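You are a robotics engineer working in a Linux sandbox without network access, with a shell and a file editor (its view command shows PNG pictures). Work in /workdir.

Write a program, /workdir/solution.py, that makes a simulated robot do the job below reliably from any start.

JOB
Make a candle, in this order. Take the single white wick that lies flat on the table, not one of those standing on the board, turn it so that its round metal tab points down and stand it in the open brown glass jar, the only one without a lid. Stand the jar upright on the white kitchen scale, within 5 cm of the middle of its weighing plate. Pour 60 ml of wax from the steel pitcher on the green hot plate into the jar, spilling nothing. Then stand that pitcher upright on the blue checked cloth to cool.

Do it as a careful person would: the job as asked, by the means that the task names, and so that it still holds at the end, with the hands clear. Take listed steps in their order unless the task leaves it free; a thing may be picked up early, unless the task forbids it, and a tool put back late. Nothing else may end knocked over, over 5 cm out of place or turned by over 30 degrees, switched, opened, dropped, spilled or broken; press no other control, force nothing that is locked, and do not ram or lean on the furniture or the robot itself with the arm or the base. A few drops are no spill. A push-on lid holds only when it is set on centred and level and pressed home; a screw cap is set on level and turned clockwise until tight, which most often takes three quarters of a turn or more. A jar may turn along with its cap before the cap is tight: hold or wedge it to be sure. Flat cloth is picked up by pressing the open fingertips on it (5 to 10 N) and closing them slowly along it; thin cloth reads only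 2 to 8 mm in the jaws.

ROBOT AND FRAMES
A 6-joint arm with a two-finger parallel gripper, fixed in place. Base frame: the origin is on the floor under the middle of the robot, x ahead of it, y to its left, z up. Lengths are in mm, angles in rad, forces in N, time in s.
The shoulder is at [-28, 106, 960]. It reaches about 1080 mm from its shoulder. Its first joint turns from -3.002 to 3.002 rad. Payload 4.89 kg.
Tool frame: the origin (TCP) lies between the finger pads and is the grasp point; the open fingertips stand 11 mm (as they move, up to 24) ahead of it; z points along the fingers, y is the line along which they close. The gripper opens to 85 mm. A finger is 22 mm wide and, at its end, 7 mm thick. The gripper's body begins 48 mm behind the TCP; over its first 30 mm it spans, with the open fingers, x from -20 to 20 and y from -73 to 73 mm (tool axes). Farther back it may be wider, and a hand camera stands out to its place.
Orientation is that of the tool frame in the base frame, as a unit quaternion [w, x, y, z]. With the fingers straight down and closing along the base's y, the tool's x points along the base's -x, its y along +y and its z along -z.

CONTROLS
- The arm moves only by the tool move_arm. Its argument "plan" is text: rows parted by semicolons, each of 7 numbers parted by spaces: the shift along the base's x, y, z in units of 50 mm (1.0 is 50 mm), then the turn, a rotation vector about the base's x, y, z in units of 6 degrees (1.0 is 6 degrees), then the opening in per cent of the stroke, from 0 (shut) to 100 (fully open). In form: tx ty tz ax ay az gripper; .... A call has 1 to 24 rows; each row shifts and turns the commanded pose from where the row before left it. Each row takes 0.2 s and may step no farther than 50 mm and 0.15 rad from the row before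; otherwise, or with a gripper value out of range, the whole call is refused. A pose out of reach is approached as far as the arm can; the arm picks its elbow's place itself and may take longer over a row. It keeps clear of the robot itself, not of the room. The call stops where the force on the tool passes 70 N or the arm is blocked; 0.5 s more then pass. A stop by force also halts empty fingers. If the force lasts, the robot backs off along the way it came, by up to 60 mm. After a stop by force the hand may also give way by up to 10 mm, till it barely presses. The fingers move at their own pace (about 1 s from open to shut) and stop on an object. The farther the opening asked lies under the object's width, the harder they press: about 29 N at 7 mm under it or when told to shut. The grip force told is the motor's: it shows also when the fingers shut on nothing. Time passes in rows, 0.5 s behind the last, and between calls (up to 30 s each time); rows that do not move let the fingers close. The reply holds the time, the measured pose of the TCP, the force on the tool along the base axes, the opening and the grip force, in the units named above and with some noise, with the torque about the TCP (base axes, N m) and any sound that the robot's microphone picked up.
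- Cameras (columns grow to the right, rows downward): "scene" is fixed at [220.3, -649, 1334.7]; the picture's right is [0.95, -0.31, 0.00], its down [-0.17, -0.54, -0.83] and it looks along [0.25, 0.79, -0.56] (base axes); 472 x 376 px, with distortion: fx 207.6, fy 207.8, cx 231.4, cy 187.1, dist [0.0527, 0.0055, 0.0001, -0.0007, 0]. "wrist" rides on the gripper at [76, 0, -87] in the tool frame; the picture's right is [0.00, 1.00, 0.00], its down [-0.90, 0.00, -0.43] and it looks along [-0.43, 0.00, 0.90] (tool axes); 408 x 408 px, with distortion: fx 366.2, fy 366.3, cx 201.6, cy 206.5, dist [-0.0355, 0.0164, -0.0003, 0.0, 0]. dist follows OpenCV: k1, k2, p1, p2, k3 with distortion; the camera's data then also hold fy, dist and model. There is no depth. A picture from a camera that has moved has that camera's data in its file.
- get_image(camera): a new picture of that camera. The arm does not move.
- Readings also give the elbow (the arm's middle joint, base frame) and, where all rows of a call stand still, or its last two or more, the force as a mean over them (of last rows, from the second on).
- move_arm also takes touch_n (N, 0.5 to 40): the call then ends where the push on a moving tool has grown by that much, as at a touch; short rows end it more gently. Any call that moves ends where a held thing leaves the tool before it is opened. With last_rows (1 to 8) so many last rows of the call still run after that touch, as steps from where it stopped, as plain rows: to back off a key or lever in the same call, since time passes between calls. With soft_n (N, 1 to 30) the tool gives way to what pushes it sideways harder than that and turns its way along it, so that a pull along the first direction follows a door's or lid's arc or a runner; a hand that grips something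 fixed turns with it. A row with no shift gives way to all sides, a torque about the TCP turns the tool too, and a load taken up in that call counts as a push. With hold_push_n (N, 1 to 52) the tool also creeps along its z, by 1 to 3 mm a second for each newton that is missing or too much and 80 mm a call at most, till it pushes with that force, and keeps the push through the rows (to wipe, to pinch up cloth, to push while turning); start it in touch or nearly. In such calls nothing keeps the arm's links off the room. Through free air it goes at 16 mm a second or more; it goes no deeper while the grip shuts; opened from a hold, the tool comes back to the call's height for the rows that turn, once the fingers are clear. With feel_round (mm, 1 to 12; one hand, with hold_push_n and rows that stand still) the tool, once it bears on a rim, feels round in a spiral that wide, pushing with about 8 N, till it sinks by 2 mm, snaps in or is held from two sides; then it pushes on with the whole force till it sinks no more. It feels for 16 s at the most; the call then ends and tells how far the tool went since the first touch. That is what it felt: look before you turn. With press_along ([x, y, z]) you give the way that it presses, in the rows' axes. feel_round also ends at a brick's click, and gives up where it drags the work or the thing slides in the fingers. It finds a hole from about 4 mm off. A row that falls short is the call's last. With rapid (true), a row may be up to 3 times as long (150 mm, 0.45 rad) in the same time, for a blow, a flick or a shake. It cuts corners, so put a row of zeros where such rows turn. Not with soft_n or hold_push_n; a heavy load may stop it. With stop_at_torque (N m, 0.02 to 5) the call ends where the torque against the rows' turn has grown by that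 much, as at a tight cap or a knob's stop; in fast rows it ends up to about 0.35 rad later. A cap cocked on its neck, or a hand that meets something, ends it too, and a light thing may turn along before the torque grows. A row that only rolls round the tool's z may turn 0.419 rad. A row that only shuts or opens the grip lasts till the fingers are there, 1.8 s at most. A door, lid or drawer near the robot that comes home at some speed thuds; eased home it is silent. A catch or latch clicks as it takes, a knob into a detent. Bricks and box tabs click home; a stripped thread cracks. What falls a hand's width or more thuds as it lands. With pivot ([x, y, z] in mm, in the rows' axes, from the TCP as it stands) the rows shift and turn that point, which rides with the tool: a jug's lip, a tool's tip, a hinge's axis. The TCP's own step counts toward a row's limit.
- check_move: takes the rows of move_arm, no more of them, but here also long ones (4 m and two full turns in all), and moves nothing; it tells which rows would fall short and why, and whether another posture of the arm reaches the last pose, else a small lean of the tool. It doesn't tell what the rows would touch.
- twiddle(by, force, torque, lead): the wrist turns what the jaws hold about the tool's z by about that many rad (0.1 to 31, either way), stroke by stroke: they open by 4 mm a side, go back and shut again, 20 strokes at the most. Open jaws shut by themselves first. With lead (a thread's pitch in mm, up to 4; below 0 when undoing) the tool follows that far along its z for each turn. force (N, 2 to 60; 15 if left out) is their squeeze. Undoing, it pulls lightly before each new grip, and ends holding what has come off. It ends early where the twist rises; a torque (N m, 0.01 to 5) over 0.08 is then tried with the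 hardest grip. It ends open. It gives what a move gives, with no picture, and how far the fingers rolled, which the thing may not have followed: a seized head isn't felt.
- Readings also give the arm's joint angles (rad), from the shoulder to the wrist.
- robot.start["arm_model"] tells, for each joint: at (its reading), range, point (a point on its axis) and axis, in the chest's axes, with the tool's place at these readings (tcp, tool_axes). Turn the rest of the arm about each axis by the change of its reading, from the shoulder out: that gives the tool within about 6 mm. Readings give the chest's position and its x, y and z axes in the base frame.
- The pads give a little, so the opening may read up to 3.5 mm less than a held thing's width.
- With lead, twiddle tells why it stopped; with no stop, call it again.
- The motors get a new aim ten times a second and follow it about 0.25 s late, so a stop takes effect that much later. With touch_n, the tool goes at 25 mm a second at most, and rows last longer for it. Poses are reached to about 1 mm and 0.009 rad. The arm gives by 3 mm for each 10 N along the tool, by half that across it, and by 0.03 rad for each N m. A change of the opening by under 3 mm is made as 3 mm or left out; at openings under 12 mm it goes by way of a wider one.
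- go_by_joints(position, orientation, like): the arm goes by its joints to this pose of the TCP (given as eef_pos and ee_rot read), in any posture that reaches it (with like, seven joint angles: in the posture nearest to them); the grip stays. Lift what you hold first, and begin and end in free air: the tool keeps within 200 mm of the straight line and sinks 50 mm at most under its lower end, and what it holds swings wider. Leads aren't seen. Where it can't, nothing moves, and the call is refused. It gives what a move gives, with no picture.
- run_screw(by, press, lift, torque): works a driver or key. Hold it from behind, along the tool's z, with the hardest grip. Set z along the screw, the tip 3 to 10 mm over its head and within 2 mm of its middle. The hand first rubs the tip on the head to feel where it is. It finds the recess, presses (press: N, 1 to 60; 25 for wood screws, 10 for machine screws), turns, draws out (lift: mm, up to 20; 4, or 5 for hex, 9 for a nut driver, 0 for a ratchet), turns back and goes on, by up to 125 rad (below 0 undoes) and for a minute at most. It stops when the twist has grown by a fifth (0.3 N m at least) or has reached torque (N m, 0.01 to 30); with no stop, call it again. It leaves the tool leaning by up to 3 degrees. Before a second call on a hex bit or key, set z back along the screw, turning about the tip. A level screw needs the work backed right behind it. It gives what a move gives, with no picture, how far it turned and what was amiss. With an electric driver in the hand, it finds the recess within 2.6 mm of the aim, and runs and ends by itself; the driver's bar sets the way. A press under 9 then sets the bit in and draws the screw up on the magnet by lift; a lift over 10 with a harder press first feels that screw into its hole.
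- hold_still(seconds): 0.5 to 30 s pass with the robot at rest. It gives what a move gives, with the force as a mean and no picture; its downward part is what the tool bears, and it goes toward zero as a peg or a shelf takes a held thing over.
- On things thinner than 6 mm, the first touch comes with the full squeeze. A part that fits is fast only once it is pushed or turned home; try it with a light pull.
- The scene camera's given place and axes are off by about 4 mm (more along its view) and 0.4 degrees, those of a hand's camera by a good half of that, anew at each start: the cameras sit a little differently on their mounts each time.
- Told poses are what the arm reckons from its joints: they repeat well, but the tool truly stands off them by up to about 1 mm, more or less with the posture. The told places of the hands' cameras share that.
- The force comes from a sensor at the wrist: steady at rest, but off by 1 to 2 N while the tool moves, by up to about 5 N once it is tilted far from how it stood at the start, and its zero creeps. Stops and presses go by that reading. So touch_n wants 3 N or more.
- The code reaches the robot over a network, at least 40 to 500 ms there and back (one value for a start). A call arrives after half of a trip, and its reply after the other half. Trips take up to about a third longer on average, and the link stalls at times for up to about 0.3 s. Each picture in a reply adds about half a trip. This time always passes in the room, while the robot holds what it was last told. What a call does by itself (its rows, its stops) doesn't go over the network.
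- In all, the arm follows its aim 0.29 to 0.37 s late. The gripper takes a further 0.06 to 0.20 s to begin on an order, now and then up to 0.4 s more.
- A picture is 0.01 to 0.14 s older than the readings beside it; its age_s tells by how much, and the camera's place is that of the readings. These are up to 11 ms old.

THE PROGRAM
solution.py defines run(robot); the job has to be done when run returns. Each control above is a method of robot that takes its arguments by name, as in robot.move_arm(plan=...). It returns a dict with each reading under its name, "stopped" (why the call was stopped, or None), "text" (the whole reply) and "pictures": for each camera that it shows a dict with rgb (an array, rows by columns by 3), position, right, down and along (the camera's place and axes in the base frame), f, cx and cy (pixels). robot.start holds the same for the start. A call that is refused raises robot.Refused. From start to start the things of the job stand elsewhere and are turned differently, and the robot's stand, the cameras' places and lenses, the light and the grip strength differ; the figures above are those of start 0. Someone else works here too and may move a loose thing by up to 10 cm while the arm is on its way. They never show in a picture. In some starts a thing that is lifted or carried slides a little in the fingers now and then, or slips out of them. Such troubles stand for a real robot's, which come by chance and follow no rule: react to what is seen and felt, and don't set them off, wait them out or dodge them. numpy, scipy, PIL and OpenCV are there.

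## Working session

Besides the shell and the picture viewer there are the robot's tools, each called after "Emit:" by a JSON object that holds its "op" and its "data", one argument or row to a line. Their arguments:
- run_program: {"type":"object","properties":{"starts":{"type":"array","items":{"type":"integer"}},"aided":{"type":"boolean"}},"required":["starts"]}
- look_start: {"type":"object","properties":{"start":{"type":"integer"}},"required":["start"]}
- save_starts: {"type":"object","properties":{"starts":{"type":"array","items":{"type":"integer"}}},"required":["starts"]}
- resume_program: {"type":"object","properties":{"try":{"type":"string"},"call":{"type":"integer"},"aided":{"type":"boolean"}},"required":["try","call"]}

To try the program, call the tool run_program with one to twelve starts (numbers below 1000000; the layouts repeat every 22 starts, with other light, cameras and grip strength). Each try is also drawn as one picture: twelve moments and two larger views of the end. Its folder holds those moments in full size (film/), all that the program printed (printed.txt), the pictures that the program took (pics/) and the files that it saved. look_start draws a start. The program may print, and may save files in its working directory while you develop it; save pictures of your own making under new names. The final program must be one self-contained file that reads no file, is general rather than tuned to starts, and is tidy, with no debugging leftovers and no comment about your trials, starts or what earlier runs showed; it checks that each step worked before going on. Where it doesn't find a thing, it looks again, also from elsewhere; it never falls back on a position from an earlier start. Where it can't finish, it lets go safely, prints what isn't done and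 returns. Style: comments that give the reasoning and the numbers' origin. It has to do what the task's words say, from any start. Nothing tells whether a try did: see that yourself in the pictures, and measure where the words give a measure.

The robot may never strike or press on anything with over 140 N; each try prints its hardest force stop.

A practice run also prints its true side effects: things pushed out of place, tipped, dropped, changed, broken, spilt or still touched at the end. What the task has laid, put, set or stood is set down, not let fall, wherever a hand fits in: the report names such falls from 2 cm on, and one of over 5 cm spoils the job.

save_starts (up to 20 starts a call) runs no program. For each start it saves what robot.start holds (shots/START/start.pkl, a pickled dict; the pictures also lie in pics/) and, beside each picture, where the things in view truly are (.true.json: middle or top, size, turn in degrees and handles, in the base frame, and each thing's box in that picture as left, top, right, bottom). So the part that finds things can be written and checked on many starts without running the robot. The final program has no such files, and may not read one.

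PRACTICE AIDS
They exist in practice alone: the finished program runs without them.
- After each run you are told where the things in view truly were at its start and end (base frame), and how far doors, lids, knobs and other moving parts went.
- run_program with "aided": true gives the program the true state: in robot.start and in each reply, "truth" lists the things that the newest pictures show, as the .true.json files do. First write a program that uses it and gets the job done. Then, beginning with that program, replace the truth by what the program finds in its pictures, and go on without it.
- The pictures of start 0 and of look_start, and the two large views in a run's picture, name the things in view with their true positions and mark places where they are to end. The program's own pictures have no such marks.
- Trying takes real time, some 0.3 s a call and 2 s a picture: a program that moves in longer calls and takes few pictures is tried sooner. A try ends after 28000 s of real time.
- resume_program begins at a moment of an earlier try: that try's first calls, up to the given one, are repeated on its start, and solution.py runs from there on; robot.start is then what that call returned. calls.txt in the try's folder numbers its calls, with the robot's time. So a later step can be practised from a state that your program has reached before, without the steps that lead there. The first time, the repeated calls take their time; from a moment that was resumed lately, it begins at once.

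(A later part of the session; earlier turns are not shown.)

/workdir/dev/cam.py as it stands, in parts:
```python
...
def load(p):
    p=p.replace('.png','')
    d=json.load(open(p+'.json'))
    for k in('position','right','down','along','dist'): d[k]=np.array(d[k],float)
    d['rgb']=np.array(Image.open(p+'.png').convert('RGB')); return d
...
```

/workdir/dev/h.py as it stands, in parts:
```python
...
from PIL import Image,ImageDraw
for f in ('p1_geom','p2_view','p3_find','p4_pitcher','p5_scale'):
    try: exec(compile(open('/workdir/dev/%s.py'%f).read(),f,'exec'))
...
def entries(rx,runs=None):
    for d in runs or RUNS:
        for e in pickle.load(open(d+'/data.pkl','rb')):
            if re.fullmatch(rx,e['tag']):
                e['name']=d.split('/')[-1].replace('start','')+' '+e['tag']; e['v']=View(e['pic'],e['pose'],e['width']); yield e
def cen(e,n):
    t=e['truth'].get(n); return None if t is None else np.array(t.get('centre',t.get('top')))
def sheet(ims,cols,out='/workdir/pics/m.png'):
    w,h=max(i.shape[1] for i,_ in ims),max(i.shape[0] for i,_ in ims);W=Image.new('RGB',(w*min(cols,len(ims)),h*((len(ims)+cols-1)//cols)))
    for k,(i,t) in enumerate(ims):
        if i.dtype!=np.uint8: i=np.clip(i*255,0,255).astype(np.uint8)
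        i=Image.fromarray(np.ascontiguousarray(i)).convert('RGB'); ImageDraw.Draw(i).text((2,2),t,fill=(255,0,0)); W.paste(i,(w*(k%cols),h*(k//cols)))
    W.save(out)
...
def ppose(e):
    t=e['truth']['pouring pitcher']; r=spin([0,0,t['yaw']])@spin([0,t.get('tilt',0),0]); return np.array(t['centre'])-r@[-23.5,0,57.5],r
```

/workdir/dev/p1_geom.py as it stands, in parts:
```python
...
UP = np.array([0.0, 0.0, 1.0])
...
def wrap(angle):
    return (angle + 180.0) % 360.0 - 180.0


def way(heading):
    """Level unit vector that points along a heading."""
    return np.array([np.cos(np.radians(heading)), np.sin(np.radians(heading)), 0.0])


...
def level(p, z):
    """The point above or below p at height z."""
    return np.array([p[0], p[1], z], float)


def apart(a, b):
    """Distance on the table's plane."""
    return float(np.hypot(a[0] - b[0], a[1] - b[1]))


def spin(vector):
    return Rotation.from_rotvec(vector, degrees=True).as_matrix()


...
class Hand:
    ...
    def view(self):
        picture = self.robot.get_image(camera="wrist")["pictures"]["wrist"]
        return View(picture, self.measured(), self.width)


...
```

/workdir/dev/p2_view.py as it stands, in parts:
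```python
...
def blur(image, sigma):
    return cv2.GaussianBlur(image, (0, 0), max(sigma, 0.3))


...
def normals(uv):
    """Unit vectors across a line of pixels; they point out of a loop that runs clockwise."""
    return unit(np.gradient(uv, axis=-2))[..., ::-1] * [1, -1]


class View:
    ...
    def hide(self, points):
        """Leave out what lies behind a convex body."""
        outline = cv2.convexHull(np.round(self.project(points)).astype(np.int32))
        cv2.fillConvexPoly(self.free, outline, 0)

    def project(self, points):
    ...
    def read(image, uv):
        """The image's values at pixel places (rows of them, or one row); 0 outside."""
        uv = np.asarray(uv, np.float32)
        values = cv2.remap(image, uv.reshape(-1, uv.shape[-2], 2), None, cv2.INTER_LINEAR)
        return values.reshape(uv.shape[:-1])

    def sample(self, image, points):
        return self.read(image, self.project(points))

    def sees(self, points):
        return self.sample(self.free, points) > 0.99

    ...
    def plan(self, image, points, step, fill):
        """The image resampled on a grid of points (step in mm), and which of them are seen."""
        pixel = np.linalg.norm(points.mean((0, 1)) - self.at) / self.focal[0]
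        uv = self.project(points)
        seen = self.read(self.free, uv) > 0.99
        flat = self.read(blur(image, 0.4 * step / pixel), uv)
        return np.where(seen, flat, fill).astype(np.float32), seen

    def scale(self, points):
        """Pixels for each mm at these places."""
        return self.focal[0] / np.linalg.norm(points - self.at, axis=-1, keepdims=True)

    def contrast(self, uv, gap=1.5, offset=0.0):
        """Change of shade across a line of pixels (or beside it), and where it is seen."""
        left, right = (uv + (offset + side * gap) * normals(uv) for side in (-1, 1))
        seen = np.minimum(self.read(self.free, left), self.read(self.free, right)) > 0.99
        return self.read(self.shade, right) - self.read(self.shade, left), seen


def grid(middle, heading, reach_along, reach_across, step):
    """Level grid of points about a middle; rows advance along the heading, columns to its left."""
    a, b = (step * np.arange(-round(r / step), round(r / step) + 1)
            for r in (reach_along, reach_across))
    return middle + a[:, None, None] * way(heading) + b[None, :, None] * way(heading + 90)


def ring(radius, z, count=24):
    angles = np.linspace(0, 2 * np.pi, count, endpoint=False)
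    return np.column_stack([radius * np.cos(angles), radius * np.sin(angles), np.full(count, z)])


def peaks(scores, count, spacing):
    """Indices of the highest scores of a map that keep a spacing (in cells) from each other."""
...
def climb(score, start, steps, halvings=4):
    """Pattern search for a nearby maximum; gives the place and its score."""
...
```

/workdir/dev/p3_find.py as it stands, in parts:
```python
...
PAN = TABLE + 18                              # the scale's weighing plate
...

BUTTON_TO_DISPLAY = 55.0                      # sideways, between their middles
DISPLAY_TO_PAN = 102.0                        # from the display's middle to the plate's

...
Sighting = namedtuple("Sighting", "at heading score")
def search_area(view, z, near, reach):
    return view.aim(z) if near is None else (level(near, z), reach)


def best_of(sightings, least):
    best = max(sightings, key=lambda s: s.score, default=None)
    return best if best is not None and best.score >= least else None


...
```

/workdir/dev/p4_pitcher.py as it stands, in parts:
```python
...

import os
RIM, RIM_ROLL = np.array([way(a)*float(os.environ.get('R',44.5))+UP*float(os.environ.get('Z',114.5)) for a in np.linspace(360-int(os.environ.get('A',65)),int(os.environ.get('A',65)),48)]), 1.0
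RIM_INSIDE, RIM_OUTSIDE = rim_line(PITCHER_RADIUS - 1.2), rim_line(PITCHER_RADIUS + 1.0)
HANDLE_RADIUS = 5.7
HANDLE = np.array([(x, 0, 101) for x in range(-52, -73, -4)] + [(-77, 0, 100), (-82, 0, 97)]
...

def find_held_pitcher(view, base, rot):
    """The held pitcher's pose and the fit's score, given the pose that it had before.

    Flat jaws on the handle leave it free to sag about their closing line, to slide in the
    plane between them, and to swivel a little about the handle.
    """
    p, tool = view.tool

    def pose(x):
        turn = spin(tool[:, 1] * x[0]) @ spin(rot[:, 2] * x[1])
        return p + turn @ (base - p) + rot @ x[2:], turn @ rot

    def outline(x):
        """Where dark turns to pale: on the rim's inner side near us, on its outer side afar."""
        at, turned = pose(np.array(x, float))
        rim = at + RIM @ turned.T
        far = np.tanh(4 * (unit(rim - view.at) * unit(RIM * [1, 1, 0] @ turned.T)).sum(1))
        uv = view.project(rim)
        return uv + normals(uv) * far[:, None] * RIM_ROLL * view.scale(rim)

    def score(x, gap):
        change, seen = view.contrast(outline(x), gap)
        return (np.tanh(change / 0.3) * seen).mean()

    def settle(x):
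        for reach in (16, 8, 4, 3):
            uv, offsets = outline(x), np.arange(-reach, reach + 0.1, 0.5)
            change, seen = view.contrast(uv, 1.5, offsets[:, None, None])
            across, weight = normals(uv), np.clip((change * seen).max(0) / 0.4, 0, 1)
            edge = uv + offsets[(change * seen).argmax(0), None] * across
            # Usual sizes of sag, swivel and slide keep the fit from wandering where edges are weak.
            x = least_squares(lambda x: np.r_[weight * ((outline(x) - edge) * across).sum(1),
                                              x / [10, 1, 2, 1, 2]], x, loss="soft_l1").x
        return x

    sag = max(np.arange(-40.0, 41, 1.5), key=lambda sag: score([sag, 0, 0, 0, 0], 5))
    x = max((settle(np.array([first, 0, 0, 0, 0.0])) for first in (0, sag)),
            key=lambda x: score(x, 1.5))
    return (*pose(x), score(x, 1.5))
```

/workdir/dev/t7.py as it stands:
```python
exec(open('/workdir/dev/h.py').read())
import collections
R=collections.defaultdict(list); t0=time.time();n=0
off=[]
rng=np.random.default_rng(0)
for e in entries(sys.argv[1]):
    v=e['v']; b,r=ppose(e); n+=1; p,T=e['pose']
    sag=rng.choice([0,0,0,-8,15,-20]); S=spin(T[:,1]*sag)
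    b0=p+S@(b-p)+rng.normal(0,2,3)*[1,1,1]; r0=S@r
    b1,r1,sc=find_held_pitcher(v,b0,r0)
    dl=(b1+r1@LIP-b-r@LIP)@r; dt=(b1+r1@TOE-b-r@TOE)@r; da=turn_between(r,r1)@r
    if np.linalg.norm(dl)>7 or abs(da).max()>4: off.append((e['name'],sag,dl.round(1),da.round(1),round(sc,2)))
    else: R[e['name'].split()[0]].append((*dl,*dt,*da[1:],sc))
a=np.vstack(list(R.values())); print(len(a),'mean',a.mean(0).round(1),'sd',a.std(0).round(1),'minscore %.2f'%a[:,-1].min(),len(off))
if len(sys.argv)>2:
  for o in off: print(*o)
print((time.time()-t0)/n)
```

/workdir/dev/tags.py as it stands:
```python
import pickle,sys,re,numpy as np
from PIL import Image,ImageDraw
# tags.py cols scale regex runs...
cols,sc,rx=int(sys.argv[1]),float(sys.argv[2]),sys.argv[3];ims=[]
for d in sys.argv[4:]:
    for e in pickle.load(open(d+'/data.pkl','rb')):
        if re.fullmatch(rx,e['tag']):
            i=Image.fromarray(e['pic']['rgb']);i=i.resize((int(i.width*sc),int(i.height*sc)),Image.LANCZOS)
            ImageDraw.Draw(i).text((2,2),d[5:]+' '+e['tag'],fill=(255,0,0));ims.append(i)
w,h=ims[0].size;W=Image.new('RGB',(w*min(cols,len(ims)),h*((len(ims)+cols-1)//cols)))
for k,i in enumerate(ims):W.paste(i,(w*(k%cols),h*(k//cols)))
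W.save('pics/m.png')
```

```bash
cd /workdir; T='handle_grip|handle_held|pour_near|pour36|pour58|poured|cloth_far|cloth_near|cloth_touch'
(for R in 44 45; do echo R $R; R=$R python dev/t7.py $T; done) > /tmp/o1 & (python dev/t7.py $T v) > /tmp/o2; wait; cat /tmp/o1 /tmp/o2
```

```text
R 44
67 mean [-0.5  0.9 -2.3 -3.7  0.8 -2.   1.6  0.5  0.9] sd [2.4 2.2 2.2 2.3 2.  2.1 0.7 1.1 0.1] minscore 0.66 20
0.10437879617186799
R 45
49 mean [ 1.3 -0.  -2.8 -1.7 -0.1 -2.4  1.5  0.2  0.9] sd [2.3 2.4 2.  2.3 2.2 1.9 0.7 1.1 0.1] minscore 0.67 38
0.09437161478502996
59 mean [ 0.3  0.4 -2.5 -2.8  0.4 -2.1  1.5  0.4  0.9] sd [2.3 2.2 2.2 2.3 2.1 2.1 0.7 1.  0.1] minscore 0.67 28
018_3 handle_grip 15 [ 3.2 -2.8 -6.1] [-0.   2.4 -1.3] 0.9
018_3 pour_near 0 [ 3.3  1.8 -7.4] [0.  1.7 1.9] 0.9
018_3 pour36 15 [ 3.6  0.4 -8.3] [0.  2.8 0.6] 0.9
018_3 pour58 -8 [ 4.2  2.4 -9.2] [0.  3.1 1.4] 0.85
018_3 poured 0 [ 4.  -0.9 -8.9] [0.  2.9 0.1] 0.9
018_3 cloth_far 15 [ 4.4  0.6 -5.8] [0.  1.5 1.1] 0.9
018_5 cloth_near 15 [-0.1 -5.  -4.9] [-0.1  1.7 -3.1] 0.88
019_12 pour58 -20 [ 3.   5.3 -5.2] [0.1 2.9 2.3] 0.84
019_13 handle_held 0 [ 3.2  4.6 -5.1] [0.  1.4 1.9] 0.92
019_13 pour_near 0 [ 3.2  4.3 -4.8] [0.  1.9 2.5] 0.9
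019_14 handle_grip -20 [-7.7 -2.5 27.4] [  0.  -11.7  -0.2] 0.56
019_14 pour58 0 [ 2.  -2.1 -7.3] [-0.   4.5 -0.8] 0.83
019_2 handle_grip 15 [ 4.   4.3 -6.1] [0.  2.3 2.6] 0.92
019_2 handle_held -8 [ 5.5  4.1 -6.5] [0.  1.5 1.9] 0.92
019_2 pour_near 15 [ 5.1  1.4 -6.3] [-0.   2.1 -0.2] 0.89
019_2 pour36 -20 [ 3.8  3.6 -5.8] [0.  2.1 1.8] 0.9
019_2 pour58 -20 [ 4.4  3.2 -6.9] [0.  2.  1.4] 0.91
019_2 poured -8 [ 4.1  2.2 -6.3] [0.  2.1 1.1] 0.89
019_2 cloth_far 0 [ 4.7  1.4 -6.5] [-0.   1.6 -1.1] 0.9
019_2 cloth_near 0 [ 2.7  3.6 -6.1] [0.  2.9 1.4] 0.92
019_7 handle_held 0 [-1.7 -7.1 -1.2] [-0.   1.2 -3.8] 0.91
019_7 pour36 0 [-2.6 -6.5 -0.9] [-0.1  1.7 -3.9] 0.88
019_7 pour58 -8 [-2.2 -7.  -1.8] [-0.   1.6 -3.3] 0.9
019_7 poured 0 [-17.   -0.   -1.9] [-0.2  8.8 -2. ] 0.47
019_7 cloth_far 15 [-16.8  -5.9  42.4] [  0.4 -18.8  -2.9] 0.54
019_9 cloth_far 15 [-8.4  5.9  2.9] [ 0.  -0.3  0.2] 0.49
019_9 cloth_near 0 [-12.2   2.7  -1.4] [0.  2.1 1.6] 0.38
019_9 cloth_touch 0 [ 0.9  7.7 -3.7] [0.  1.9 3.4] 0.61
0.1043337076559834
```

```bash
cd /workdir; python - <<'E'
s=open('dev/p4_pitcher.py').read()
s=s.replace("normals(uv) * far[:, None] * RIM_ROLL","normals(uv) * (far[:, None]*float(os.environ.get('F',1))-1+float(os.environ.get('F',1))) * RIM_ROLL")
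s=s.replace("[10, 1, 2, 1, 2]","[10, 0.3, 3, 3, 3]")
open('dev/p4_pitcher.py','w').write(s)
E
T='handle_grip|handle_held|pour_near|pour36|pour58|poured|cloth_near'
sed -i 's/>7 or abs/>10 or abs/' dev/t7.py
(for p in "0 44.5 114.5 65" "0 44 114.5 65" "0 44 114 75" "0.5 44 114.5 65"; do set -- $p; echo $p; F=$1 R=$2 Z=$3 A=$4 python dev/t7.py $T | head -1; done) > /tmp/o1 & (for p in "0 43.5 114.5 65" "0 44 115 55" "0.5 43.5 114.5 65" "0 44 114.5 85"; do set -- $p; echo $p; F=$1 R=$2 Z=$3 A=$4 python dev/t7.py $T | head -1; done) > /tmp/o2; wait; cat /tmp/o1 /tmp/o2
```

```text
0 44.5 114.5 65
66 mean [-1.8  0.2  0.5 -3.3  0.2  0.6  0.7  0.   0.9] sd [2.7 1.8 2.4 2.6 1.8 2.3 0.7 0.  0.1] minscore 0.45 1
0 44 114.5 65
62 mean [-3.1  0.2  1.2 -4.5  0.2  1.4  0.7  0.   0.9] sd [2.5 1.8 2.3 2.6 1.8 2.2 0.7 0.  0.1] minscore 0.67 5
0 44 114 75
64 mean [-3.1  0.2  1.5 -4.8  0.2  1.7  0.8  0.   0.9] sd [2.5 1.9 2.3 2.4 1.9 2.2 0.6 0.  0.1] minscore 0.54 3
0.5 44 114.5 65
65 mean [-2.   0.1 -0.7 -4.6  0.1 -0.4  1.3  0.   0.9] sd [2.6 1.8 2.5 2.5 1.8 2.3 0.7 0.  0.1] minscore 0.67 2
0 43.5 114.5 65
61 mean [-4.5  0.3  2.  -5.9  0.3  2.1  0.7  0.   0.9] sd [2.4 1.6 2.2 2.4 1.6 2.1 0.7 0.  0.1] minscore 0.66 6
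0 44 115 55
64 mean [-3.1  0.2  0.9 -4.3  0.2  1.1  0.6  0.   0.8] sd [2.5 1.7 2.3 2.9 1.7 2.2 0.9 0.  0.1] minscore 0.61 3
0.5 43.5 114.5 65
65 mean [-3.5  0.1  0.1 -6.1  0.1  0.4  1.3  0.   0.9] sd [2.5 1.8 2.3 2.5 1.8 2.2 0.7 0.  0.1] minscore 0.67 2
0 44 114.5 85
63 mean [-3.1  0.2  0.8 -5.   0.2  1.   0.9  0.   0.9] sd [2.4 1.8 2.2 2.6 1.8 2.1 0.6 0.  0.1] minscore 0.51 4
```

```bash
cd /workdir; python - <<'E'
s=open('dev/p4_pitcher.py').read()
a=s.index("import os"); b=s.index("RIM_INSIDE, RIM_OUTSIDE =")
s=s[:a]+s[b:]
s=s.replace("HANDLE_RADIUS = 5.7","""NEAR_RIM = np.array([44.1 * way(a) + UP * PITCHER_HEIGHT for a in range(295, 64, -5)])
HANDLE_RADIUS = 5.7""")
a=s.index("def find_held_pitcher")
s=s[:a]+'''def find_held_pitcher(view, base, rot):
    """The held pitcher's pose and the fit's score, given the pose that it had before.

    Flat jaws on the handle leave it free to sag about their closing line and to slide.  Only
    the near part of the rim is used: around the spout, reflections look like edges.
    """
    p, tool = view.tool

    def pose(x):
        turn = spin(tool[:, 1] * x[0])
        return p + turn @ (base - p) + rot @ x[1:], turn @ rot

    def outline(x):
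        at, turned = pose(np.array(x, float))
        return view.project(at + NEAR_RIM @ turned.T)

    def score(x):
        change, seen = view.contrast(outline(x))
        return (np.tanh(change / 0.3) * seen).mean()

    def settle(x):
        for reach in (16, 8, 4, 3):
            uv, offsets = outline(x), np.arange(-reach, reach + 0.1, 0.5)
            change = np.multiply(*view.contrast(uv, 1.5, offsets[:, None, None]))
            across, weight = normals(uv), np.clip(change.max(0) / 0.4, 0, 1)
            edge = uv + offsets[change.argmax(0), None] * across
            # A weak pull to the old pose keeps the fit from wandering where edges are faint.
            x = least_squares(lambda x: np.r_[weight * ((outline(x) - edge) * across).sum(1),
                                              x / [10, 4, 4, 4]], x, loss="soft_l1").x
        return x

    x = settle(np.zeros(4))
    if score(x) < 0.75:
        x = max([x] + [settle(np.array([sag, 0, 0, 0.0])) for sag in range(-36, 37, 6)], key=score)
    return (*pose(x), score(x))
'''
open('dev/p4_pitcher.py','w').write(s)
E
T='handle_grip|handle_held|pour_near|pour36|pour58|poured|cloth_far|cloth_near|cloth_touch';python dev/t7.py $T v
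```

```text
80 mean [-0.   0.2 -1.8 -3.   0.2 -1.4  1.5 -0.   0.9] sd [2.7 1.8 2.5 2.8 1.8 2.4 0.7 0.  0.1] minscore 0.60 7
019_14 pour58 0 [ 1.  -1.3 -5.1] [-0.  4. -0.] 0.77
019_14 poured -8 [ 1.4 -0.7 -6.1] [-0.   4.6 -0. ] 0.77
019_14 cloth_touch 15 [ 2.6 -0.6 -7.4] [-0.   5.2 -0. ] 0.82
019_7 pour58 -8 [-2.7 -3.9 -5.6] [ 0.   4.4 -0. ] 0.84
019_7 poured 0 [-17.5   1.6  -1.5] [-0.1  9.1 -0.1] 0.48
019_9 cloth_far 15 [-11.3   5.6   3.3] [-0.   0.2 -0. ] 0.49
019_9 cloth_near 0 [-17.4   0.3  -0.3] [-0.   2.6 -0.1] 0.42
0.12679650591707778
```

```bash
cd /workdir; python - <<'E'
s=open('dev/p4_pitcher.py').read()
s=s.replace("44.1 * way(a) + UP * PITCHER_HEIGHT","45.0 * way(a) + UP * PITCHER_HEIGHT")
s=s.replace('''        return view.project(at + NEAR_RIM @ turned.T)
''','''        rim = at + NEAR_RIM @ turned.T
        uv = view.project(rim)
        return uv - normals(uv) * RIM_ROLL * view.scale(rim)
''')
s=s.replace("HANDLE_RADIUS = 5.7","RIM_ROLL, HANDLE_RADIUS = 1.2, 5.7")
open('dev/p4_pitcher.py','w').write(s)
E
T='handle_grip|handle_held|pour_near|pour36|pour58|poured|cloth_far|cloth_near|cloth_touch';python dev/t7.py $T v; python dev/tags.py 5 0.75 'pour58|poured|cloth_far|cloth_near|cloth_touch' runs/019_start7 runs/019_start9
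```

```text
84 mean [-0.8  0.2 -0.4 -2.   0.2 -0.3  0.6 -0.   0.9] sd [2.8 1.9 2.6 2.9 1.9 2.5 0.9 0.  0.1] minscore 0.61 3
019_14 cloth_touch 15 [ 2.6 -0.6 -7.5] [-0.   4.8 -0. ] 0.8
019_7 poured 0 [-17.8   1.6   1.3] [-0.1  7.3 -0.1] 0.48
019_9 cloth_far 15 [-13.5   5.6   5.4] [ 0.  -1.2  0. ] 0.48
0.172406783049134
```

View /workdir/pics/m.png

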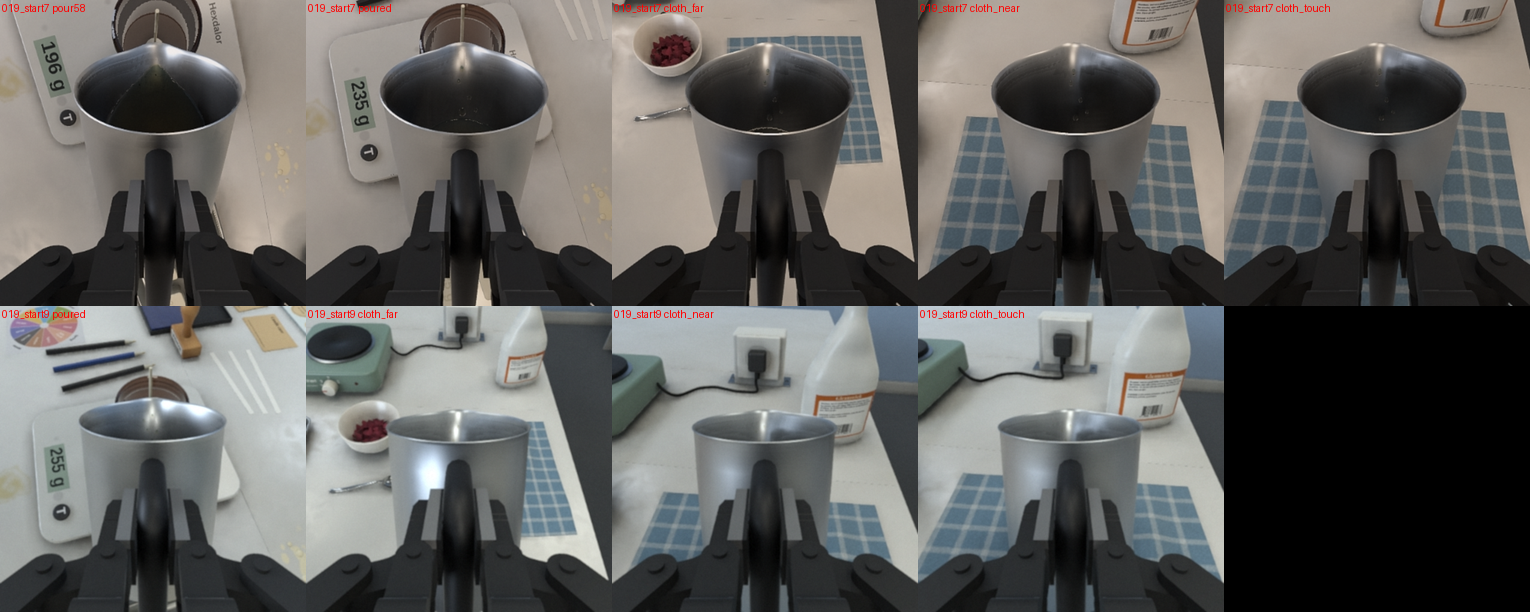

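```bash
cd /workdir; sed -i 's/for reach in (16, 8, 4, 3):/for reach in (26, 10, 5, 3):/' dev/p4_pitcher.py; T='handle_grip|handle_held|pour_near|pour36|pour58|poured|cloth_far|cloth_near|cloth_touch';python dev/t7.py $T v
cat > dev/t9.py <<'E'
exec(open('/workdir/dev/h.py').read())
ims=[]
for e in entries('scale_top|poured|pour6.|pour58'):
    v=e['v']; c=cen(e,'kitchen scale pan')
    g=grid(level(c,758)+[-102,-15,0],180,18,55,0.33)[:,::-1]
    g=grid(level(c,758)+[-102,-15,0],180,18,55,0.33)
    ims.append((v.sample(v.grey,g)*0.8,e['name']))
print(len(ims)); sheet(ims[:45],5)
E
python dev/t9.py
```

```text
83 mean [-0.9  0.1 -0.3 -2.   0.1 -0.2  0.5 -0.   0.9] sd [2.7 1.8 2.5 2.8 1.8 2.4 0.8 0.  0.1] minscore 0.61 4
018_3 cloth_near -20 [  6.3   0.4 -14.9] [ 0.   5.7 -0.1] 0.8
019_14 pour_near -20 [ 3.  -2.  -9.8] [0.  5.2 0. ] 0.75
019_9 cloth_far 15 [-30.7   8.3   6.3] [-0.   1.2 -0. ] 0.46
019_9 cloth_near 0 [ 9.9  5.6 -9.4] [-0.   3.1 -0.1] 0.56
0.18627205114255005
45
```

View /workdir/pics/m.png

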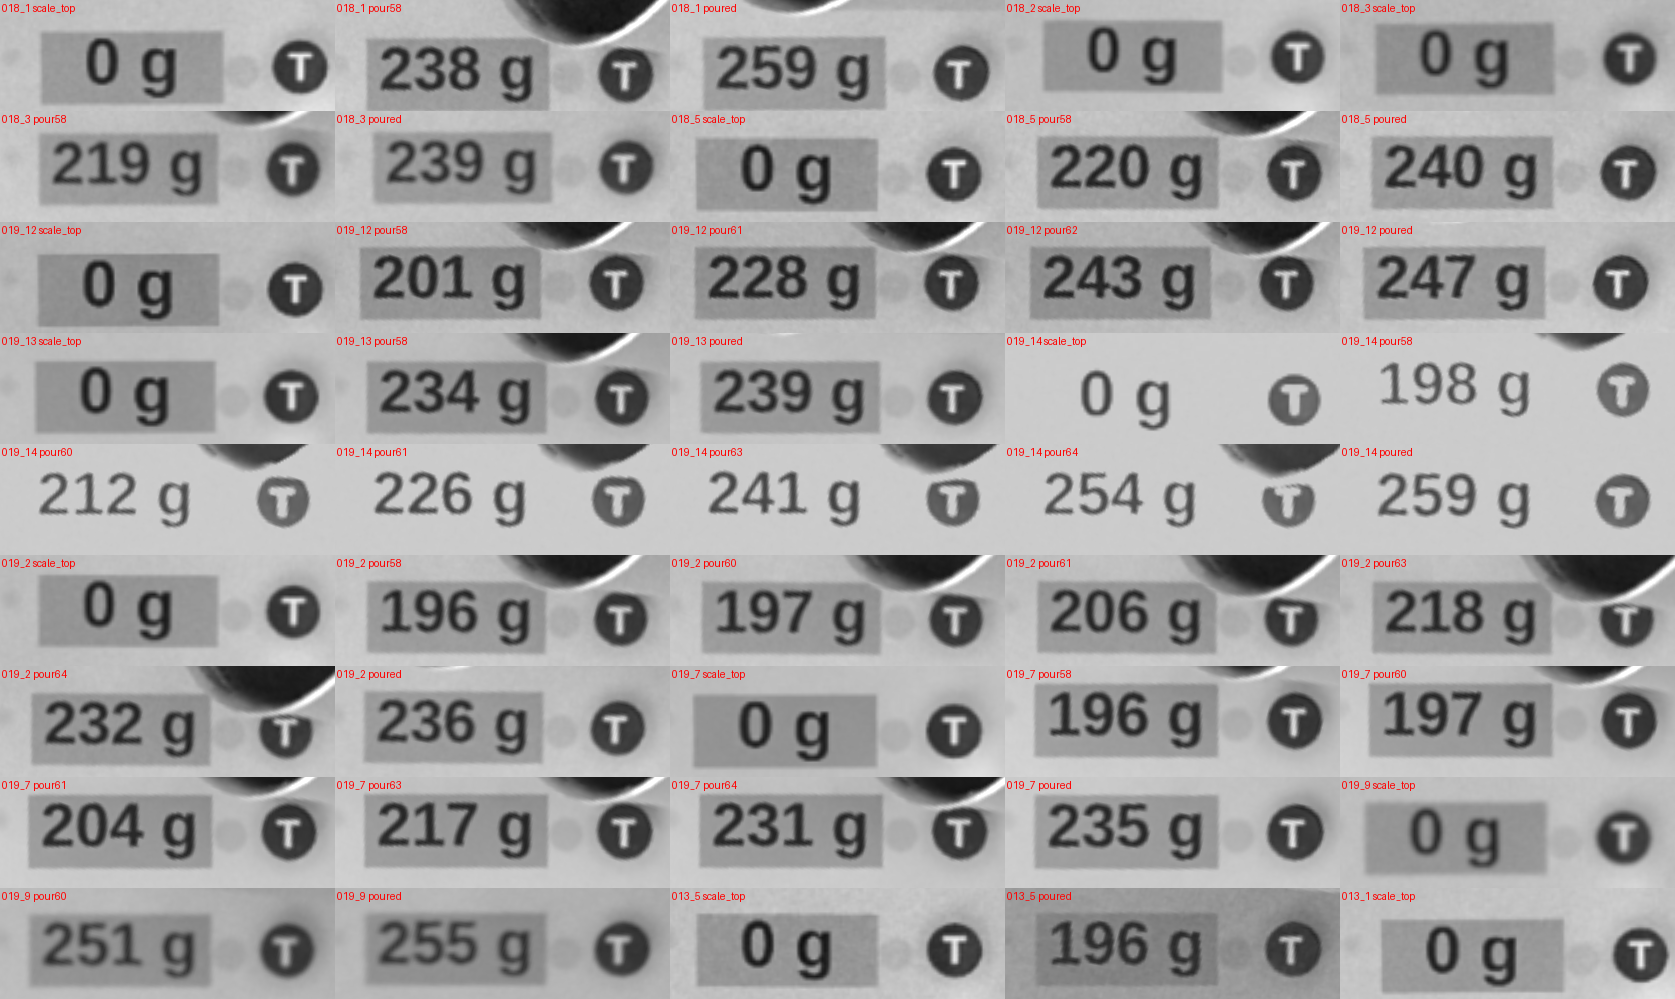

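```bash
cd /workdir; cat > dev/p5_scale.py <<'E'


def scale_face():
    """Points on the front of the scale, in its own frame, and how pale each of them is."""
    points = grid(np.array([-DISPLAY_TO_PAN, -15.0, 0.0]), 0, 17, 54, 1.0)
    x, y = points[..., 0] + DISPLAY_TO_PAN, points[..., 1]
    to_button = np.hypot(x, y + BUTTON_TO_DISPLAY)
    pale = np.select([to_button < 3, to_button < 9, (abs(x) < 7) & (abs(y) < 14),
                      (abs(x) < 12) & (abs(y) < 30)], [0.7, 0.3, 0.6, 0.8], 1.0)
    return points.reshape(-1, 3), blur(pale, 1.0).ravel()


SCALE_FACE, SCALE_FACE_PALE = scale_face()


def find_scale(view, near=None):
    """The middle of the weighing plate, and the heading to it from the display.

    White on white has no clear outline, so the scale is told by its display and black button.
    """
    button = np.array([-DISPLAY_TO_PAN, -BUTTON_TO_DISPLAY, 0.0])

    def score(x):
        points = level(x, PAN) + (SCALE_FACE - button) @ spin([0, 0, x[2]]).T
        seen = view.sees(points)
        if seen.mean() < 0.9:
            return 0.0
        return np.corrcoef(view.sample(view.grey, points[seen]) + 1e-6 * SCALE_FACE_PALE[seen],
                           SCALE_FACE_PALE[seen])[0, 1]

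    middle, reach = search_area(view, PAN, near, 240)
    places = grid(middle, 0, reach, reach, 2.0)
    flat, _ = view.plan(view.grey, places, 2.0, 0.0)
    offsets = ring(6.5, 0, 12)[:, :2].round().astype(int)                 # 13 mm, in cells
    spots = np.min([np.roll(flat, o, (0, 1)) for o in offsets], axis=0) - cv2.blur(flat, (7, 7))
    found = []
    for index in peaks(spots, 4, 5):
        x = max(([*places[index][:2], heading] for heading in range(-180, 180, 5)), key=score)
        x, value = climb(score, x, [1, 1, 2], 3)
        found.append(Sighting(level(x, PAN) - spin([0, 0, x[2]]) @ button, wrap(x[2]), value))
    return best_of(found, 0.0)
E
cat > dev/t10.py <<'E'
exec(open('/workdir/dev/h.py').read())
import collections
R=collections.defaultdict(list); t0=time.time();n=0;F=[]
for e in entries(sys.argv[1]):
    v=e['v']; c=cen(e,'kitchen scale pan'); n+=1
    s=find_scale(v)
    vis=0 if c is None else v.sees(level(c,758)+SCALE_FACE).mean()
    if s is None or c is None or apart(s.at,c)>12:
        if vis>0.92: print('MISS',e['name'],s)
        elif s: F.append(s.score)
    else: R[e['tag']].append((*(s.at-c)[:2],s.heading,s.score))
for k,a in R.items(): a=np.array(a); print(k,len(a),'mean',a.mean(0).round(2),'sd',a.std(0).round(2),'max',abs(a).max(0).round(1),'minscore %.2f'%a[:,3].min())
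print(np.sort(F)[-8:].round(2),(time.time()-t0)/n)
E
python dev/t10.py 'survey.|scale_top|scale_jar|poured|pour40|jar_wick_top'
```

```text
MISS 019_14 scale_jar Sighting(at=array([602.46732562, 548.80669448, 758.        ]), heading=np.float64(71.5), score=np.float64(0.6585728074975677))
MISS 019_14 pour40 Sighting(at=array([532.07443552, 505.44309471, 758.        ]), heading=np.float64(115.5), score=np.float64(0.6528634934275442))
MISS 019_14 poured Sighting(at=array([525.95679265, 496.10823396, 758.        ]), heading=np.float64(121.0), score=np.float64(0.6608922420472656))
survey2 16 mean [-2.53 -0.77  0.12  0.86] sd [2.07 2.23 0.33 0.04] max [7.  4.  0.5 0.9] minscore 0.70
survey3 11 mean [-3.27 -0.37  0.41  0.87] sd [1.39 2.56 0.47 0.02] max [5.6 4.5 1.  0.9] minscore 0.85
scale_top 12 mean [-2.34 -0.64  0.04  0.83] sd [1.41 1.72 0.25 0.05] max [4.1 3.8 0.5 0.9] minscore 0.67
scale_jar 11 mean [-1.65 -1.36 -0.36  0.79] sd [1.47 1.81 0.31 0.01] max [3.7 3.9 1.  0.8] minscore 0.78
pour40 9 mean [-1.38 -0.68 -0.56  0.8 ] sd [1.51 1.03 0.16 0.02] max [5.  1.9 1.  0.8] minscore 0.79
poured 9 mean [-1.3  -0.49 -0.5   0.79] sd [1.6  1.18 0.   0.02] max [5.1 1.9 0.5 0.8] minscore 0.76
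jar_wick_top 3 mean [-2.67 -0.83  0.17  0.86] sd [1.98 1.96 0.24 0.01] max [5.4 3.1 0.5 0.9] minscore 0.85
[0.62 0.63 0.63 0.65 0.66 0.66 0.66 0.69] 0.5781441126550947
```

```bash
cd /workdir; cat > dev/mkglyph.py <<'E'
exec(open('/workdir/dev/h.py').read())
lab=iter("0 238 259 0 0 219 239 0 220 240 0 201 228 243 247 0 234 239 0 198 212 226 241 254 259 0 196 197 206 218 232 236 0 196 197 204 217 231 235 0 251 255 0 196 0".split())
S=0.25; crops=[]
for e in entries('scale_top|poured|pour6.|pour58'):
    v=e['v']; c=cen(e,'kitchen scale pan'); l=next(lab)
    if '_14' in e['name'] or '_9' in e['name'] or '013' in e['name']: continue
    g=grid(level(c,758)+[-104,-15,0],180,20,60,S); im=v.sample(v.grey,g)
    # align on the display rectangle's lower-left part and the button
    if not crops: 
        pass
    crops.append((l,im,e['name']))
ref=[c for c in crops if c[0]=='247'][0][1]
H,W=ref.shape
m=(cv2.GaussianBlur(ref,(0,0),1)<0.9*np.median(ref[5:20])).astype(np.uint8)
n,lb,st,ce=cv2.connectedComponentsWithStats(m); k=1+st[1:,4].argmax(); x,y,w,h=st[k,:4]; print('display',w*S,h*S,[ (ce[j]-[x+w/2-.5,y+h/2-.5])*S for j in range(1,n) if st[j,4]>1500])
cx,cy=x+w/2-.5,y+h/2-.5
mask=np.ones_like(ref); mask[y+6:y+h-4,x+6:x+w-6]=0; mask[:y+20,x+w//2:]=0
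out=[]
for l,im,nm in crops:
    r=cv2.matchTemplate(cv2.copyMakeBorder(im,30,30,30,30,cv2.BORDER_REPLICATE),ref,cv2.TM_CCOEFF_NORMED,mask=mask); _,mv,_,(u,w_)=cv2.minMaxLoc(r)
    a=cv2.getRectSubPix(im,(241,97),(cx+u-30,cy+w_-30)); bg=np.median(a[8:12,20:120]) if 0 else np.percentile(a[6:-6,6:-6],70); fg=np.percentile(a[6:-6,6:-6],2)
    out.append((l,np.clip((bg-a)/(bg-fg),0,1)))
pickle.dump(out,open('/tmp/gl.pkl','wb'))
sheet([(a,l) for l,a in out]+[(np.mean([a for l,a in out if len(l)==3],0),'m3'),(np.mean([a for l,a in out if len(l)==1],0),'m1')],6)
E
python dev/mkglyph.py
```

```text
display 60.25 24.25 [array([56.11293681, -1.78616694]), array([-0.05314391,  0.0052837 ])]
```

View /workdir/pics/m.png

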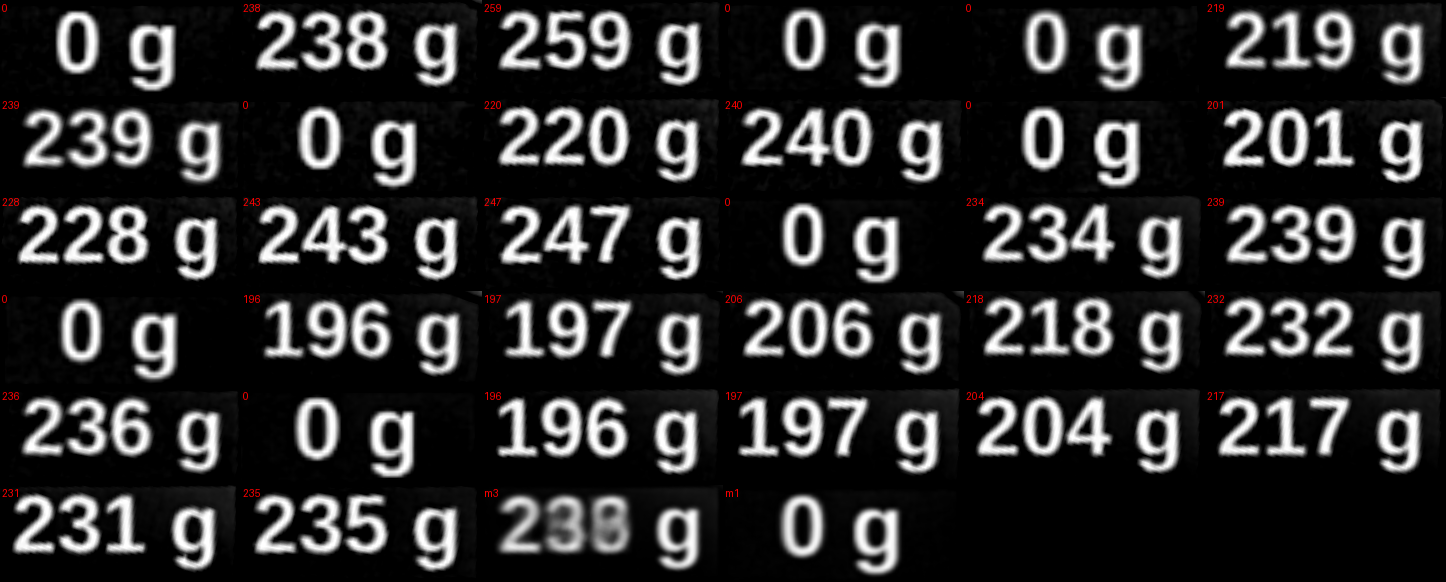

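```bash
cd /workdir; cat > dev/mkglyph2.py <<'E'
import pickle,numpy as np,cv2,collections
out=pickle.load(open('/tmp/gl.pkl','rb')); G=collections.defaultdict(list)
for l,a in out:
    if len(l)==3:
        for k,ch in enumerate(l): G[ch].append(a[7:73,17+44*k:61+44*k])
        G['g'].append(a[21:87,175:219])
rows=['']*12
for ch in '0123456789g':
    m=cv2.resize(np.mean(G[ch],0),(8,12),interpolation=cv2.INTER_AREA); m=np.clip((m-0.04)/0.9,0,1)
    for r in range(12): rows[r]+=''.join(' .:+#'[int(round(v*4))] for v in m[r])+'|'
print('\n'.join(rows)); open('/tmp/font.txt','w').write('\n'.join(rows))
E
python dev/mkglyph2.py; python - <<'E'
s=open('/workdir/dev/p5_scale.py').read()
font=open('/tmp/font.txt').read()
s=s.replace('''def find_scale(''','''# The display's characters, in cells of 1.375 mm; a digit takes 11 mm.
FONT = """\\
'''+font+'''"""
FONT_STEP = 1.375 / 2
GLYPHS = [cv2.resize(np.float32([[-" .:+#".index(c) for c in row.split("|")[k]]
                                 for row in FONT.splitlines()]),
                     None, fx=2, fy=2, interpolation=cv2.INTER_CUBIC) for k in range(11)]


def read_scale(view, scale):
    """The grams on the display, or None if they can't be made out."""
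    points = grid(scale.at - DISPLAY_TO_PAN * way(scale.heading), scale.heading + 180, 24, 42, FONT_STEP)
    flat, _ = view.plan(view.grey, points, FONT_STEP, 1.0)
    maps = np.array([cv2.matchTemplate(flat, glyph, cv2.TM_CCOEFF_NORMED) for glyph in GLYPHS])
    digits = np.array([cv2.dilate(m, np.ones((3, 3))) for m in maps[:10]])
    # The unit "g" is the anchor: the last digit stands 17.5 mm left of it and 3.5 mm higher.
    rise, space, pitch = 5, 26, 16
    pairs = maps[10, rise:, space:] + digits[:, :-rise, :-space].max(0)
    row, column = np.unravel_index(pairs.argmax(), pairs.shape)
    if pairs.max() < 1.5:
        return None
    ink = flat[row:row + 24, column:column + 16].std()
    text = ""
    while column >= 0 and flat[row + 2:row + 22, column + 8:column + 15].std() > 0.45 * ink:
        second, best = np.sort(digits[:, row, column])[-2:]
        if best < 0.7 or best - second < 0.02:
            return None
        text = str(digits[:, row, column].argmax()) + text
        column -= pitch
        if len(text) == 3:
            break
    return int(text) if text else None


def find_scale(''')
s=s.replace('''        found.append(Sighting(level(x, PAN) - spin([0, 0, x[2]]) @ button, wrap(x[2]), value))
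    return best_of(found, 0.0)''','''        found.append(Sighting(level(x, PAN) - spin([0, 0, x[2]]) @ button, wrap(x[2]), value))
    return best_of([s for s in found if read_scale(view, s) is not None], 0.5)''')
s=s.replace("for heading in range(-180, 180, 5)), key=score)","for heading in range(-180, 180, 5)), key=score)")
open('/workdir/dev/p5_scale.py','w').write(s)
s=open('/workdir/dev/p3_find.py').read()
s=s.replace("BUTTON_TO_DISPLAY = 55.0","BUTTON_TO_DISPLAY = 56.0").replace("DISPLAY_TO_PAN = 102.0","DISPLAY_TO_PAN = 104.0")
open('/workdir/dev/p3_find.py','w').write(s)
E
python dev/t10.py 'survey.|scale_top|scale_jar|poured|pour40|jar_wick_top'
cat > dev/t11.py <<'E'
exec(open('/workdir/dev/h.py').read())
last=None
for e in entries('survey2|scale_top|scale_jar|pour.*'):
    c=cen(e,'kitchen scale pan'); nm=e['name'].split()[0]
    if nm!=last: print('\n'+nm,end=': '); last=nm
    print(read_scale(e['v'],Sighting(level(c,758)+[2,-3,0],1.0,0)),end=' ')
E
python dev/t11.py
```

```text
   ...  |   ..   |  ....  |  ...   |     .  | ...... |   ...  |....... |  ..... |   ...  | .::..:.|
 .+##+. | .:++.  | :+#++: | .++#+: |   .+#: |.+####+ | .:###+.|:+#####:| :++++: | .++#+: |.+#+++#:|
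.+#::++.|.:+++:  |.++::++.|.++::++.|   :##+ |.#+.... | :#+:++.|..:.:++.|.##..+#.|.++::++.|:#:..+#:|
.++  :#.|...++.  |.:. .++.|.:.  :+:|  .++#: |.#:     |.++.  . |    .+: |.#+  :#.|.++. :#:|+#.  :#:|
.#:  :#:|  .:+.  |    .++.|    .++.| .++:#+ |.#+:::  |.++:::. |   .++. |.++..++.|.++  :#+|+#.  :#:|
:#:  :#:|  .:+.  |   .++: |  .:++: | :+..#: |:##++#+ |.+#++#+.|   :#:  | :#++#: |.++:.+#+|+#.  +#:|
:#:  :#:|  .:+.  |  .++:  |   :+++.|.+: .#: |.:. .+#.|.++. :#:|  .++.  | ++::++.| :+#++#+|:#+..+#:|
:#:  :#:|   :+.  | .++:   |     :#:|+#::+#+:|     :#:|.++. .++|  :#:   |:#:  :#:|  ...:+:|.+#+++#:|
.++..++.|  .:+:  |.++:    |.::  :#:|:++++##+|.:.  :#:|.:+. :#:|  :#:   |:#:  :#:| ..  :+:| ....:#:|
 :#++#+ |.::+#+:.|:##+:::.|.+++:++.|    .#+ |:#+::#+.| .++++#.|  +#.   |.++::+#.|.:+++++.|.+: .+#.|
 .:++:. |.:+++++.|:++++++.| .++++: |    .+: | :+##+. |  .:++. |  :+.   | .++++. | .:++:. |.+++++: |
        |        |        |        |        |        |        |        |   .    |   .    |  ....  |
MISS 019_14 scale_jar None
MISS 019_14 pour40 None
MISS 019_14 poured None
survey2 16 mean [-0.44 -0.18  0.03  0.86] sd [2.12 2.25 0.37 0.04] max [5.  3.8 1.  0.9] minscore 0.69
survey3 11 mean [-1.25  0.4   0.36  0.86] sd [1.43 2.45 0.48 0.02] max [3.6 4.3 1.  0.9] minscore 0.84
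scale_top 12 mean [-0.25  0.04 -0.04  0.83] sd [1.38 1.67 0.25 0.05] max [2.1 2.8 0.5 0.9] minscore 0.66
scale_jar 11 mean [ 0.36 -0.45 -0.36  0.79] sd [1.47 1.82 0.31 0.01] max [2.8 3.  1.  0.8] minscore 0.78
pour40 9 mean [ 0.63  0.25 -0.56  0.8 ] sd [1.51 0.98 0.16 0.02] max [3.  2.4 1.  0.8] minscore 0.79
poured 9 mean [ 0.73  0.43 -0.5   0.79] sd [1.63 1.18 0.   0.02] max [3.1 2.8 0.5 0.8] minscore 0.76
jar_wick_top 2 mean [-1.43 -1.81 -0.25  0.86] sd [1.47 1.4  0.25 0.01] max [2.9 3.2 0.5 0.9] minscore 0.85
[] 0.5925123078482492

018_1: 0 0 196 None 196 196 196 196 196 196 196 203 215 227 238 249 258 259 
018_2: 0 0 196 
018_3: 0 0 196 None 196 196 196 196 196 196 196 197 203 210 219 231 238 239 
018_5: 0 0 196 None 196 196 196 196 196 196 196 197 201 211 220 231 239 240 
019_10: 0 
019_12: 0 0 196 None 196 196 196 196 196 196 196 196 201 212 228 243 247 
019_13: 0 0 196 None 196 196 196 196 196 196 197 205 218 234 239 
019_14: 0 0 196 None 196 196 196 196 196 196 196 196 198 212 226 241 254 259 
019_15: 0 
019_2: 0 0 196 None 196 196 196 196 196 196 196 196 196 197 206 218 232 236 
019_4: 0 
019_7: 0 0 196 None 196 196 196 196 196 196 196 196 196 197 204 217 231 235 
019_8: 0 
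019_9: 0 0 196 196 196 196 196 196 196 196 196 205 219 235 251 255 
013_5: 0 0 196 196 196 196 196 197 197 197 197 197 196 
013_1: 0 0 196 
```

```bash
cd /workdir; cat > dev/p6_misc.py <<'E'


def find_hot_plate(view, near=None):
    """The middle of the hot plate: a black disc of 76 mm radius in a green top."""
    green = (view.redness < -0.06) & (view.yellowness > -0.15 * view.redness) & (view.grey > 0.3)
    green = blur(green.astype(np.float32), 1.0)
    middle, reach = search_area(view, PLATE, near, 150)
    places = grid(middle, 0, reach, reach, 5.0)
    top = places.reshape(-1, 1, 3) + np.vstack([ring(r, -12) for r in (84, 92)])
    disc = places.reshape(-1, 1, 3) + ring(70, 0)
    seen = view.sees(top)
    scores = ((view.sample(green, top) * seen).sum(1) / np.maximum(seen.sum(1), 36)
              - view.sample(green, disc).mean(1))
    return best_of([Sighting(places.reshape(-1, 3)[scores.argmax()], 0.0, scores.max())], 0.0)


def find_cloth(view, near=None):
    """The middle of the blue checked cloth, also when part of it is hidden."""
    blue = (view.redness < -0.035) & (view.yellowness < -0.12 * view.redness) & (view.grey > 0.3)
    middle, reach = search_area(view, TABLE, near, 150)
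    step, found = 5.0, []
    side = round(CLOTH_SIDE / step)
    for heading in range(0, 90, 10):
        places = grid(middle, heading, reach + CLOTH_SIDE / 2, reach + CLOTH_SIDE / 2, step)
        flat, seen = view.plan(blue.astype(np.float32), places, step, 0.0)
        flat = cv2.morphologyEx(flat, cv2.MORPH_CLOSE, np.ones((3, 3)))    # over the pale stripes
        # Blue counts for a place, bare table against it, and what is hidden not at all.
        scores = cv2.blur(np.where(seen, 2 * flat - 1, 0), (side, side), borderType=0)
        index, = peaks(blur(scores, 1.5), 1, 0)
        found.append(Sighting(places[index], heading, scores[index]))
    return best_of(found, 0.0)
E
sed -i "s/'p5_scale'):/'p5_scale','p6_misc'):/" dev/h.py
cat > dev/t12.py <<'E'
exec(open('/workdir/dev/h.py').read())
import collections
f,nm,rx=globals()[sys.argv[1]],sys.argv[2],sys.argv[3]
R=collections.defaultdict(list); t0=time.time();n=0;F=[]
for e in entries(rx):
    v=e['v']; c=cen(e,nm); n+=1; near=None
    if e['tag'] in('cloth_far','cloth_near'):
        b,r=ppose(e); v.hide(b+np.vstack([ring(48,0),ring(48,116),[[60,0,116]]])@r.T); near=c+[40,-50,0]
    s=f(v,near)
    if s is None: R[e['tag']+' none'].append((0,0,0))
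    elif c is None or apart(s.at,c)>40: R[e['tag']+' off'].append((0,0,s.score))
    else: R[e['tag']].append((*(s.at-c)[:2],s.score))
for k,a in sorted(R.items()): a=np.array(a); print(k,len(a),'mean',a.mean(0).round(1)[:2],'max',abs(a).max(0).round(1)[:2],'score %.2f %.2f'%(a[:,2].min(),a[:,2].max()))
print((time.time()-t0)/n)
E
python dev/t12.py find_hot_plate 'hot plate' 'survey.|pitcher_top' > /tmp/o1 & python dev/t12.py find_cloth 'cleaning cloth' 'survey.|cloth_top|cloth_far|cloth_near' >/tmp/o2; wait; cat /tmp/o1 /tmp/o2
```

```text
pitcher_top 26 mean [-0.9  1.8] max [6.4 8.3] score 0.61 0.87
survey0 off 16 mean [0. 0.] max [0. 0.] score 0.00 0.33
survey1 12 mean [-3.9  0.4] max [8.4 6.2] score 0.56 0.68
survey1 off 4 mean [0. 0.] max [0. 0.] score 0.48 0.59
survey2 off 16 mean [0. 0.] max [0. 0.] score 0.12 0.38
survey3 off 16 mean [0. 0.] max [0. 0.] score 0.00 0.16
survey4 off 16 mean [0. 0.] max [0. 0.] score 0.00 0.00
0.19310291308277058
cloth_far 9 mean [6.7 4.4] max [10. 10.] score 0.15 0.35
cloth_far off 1 mean [0. 0.] max [0. 0.] score 0.40 0.40
cloth_near 10 mean [4.5 4.5] max [10. 10.] score 0.08 0.21
cloth_top 8 mean [2.9 2.3] max [6. 5.] score 0.59 0.68
survey0 16 mean [3.9 2. ] max [9.5 7.3] score 0.83 0.97
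survey1 16 mean [-2.   2.6] max [6.5 9.3] score 0.05 0.41
survey2 off 16 mean [0. 0.] max [0. 0.] score 0.00 0.09
survey3 off 16 mean [0. 0.] max [0. 0.] score 0.03 0.49
survey4 1 mean [ 5.8 -8.8] max [5.8 8.8] score 0.03 0.03
survey4 off 15 mean [0. 0.] max [0. 0.] score 0.15 0.43
0.055749447257430466
```

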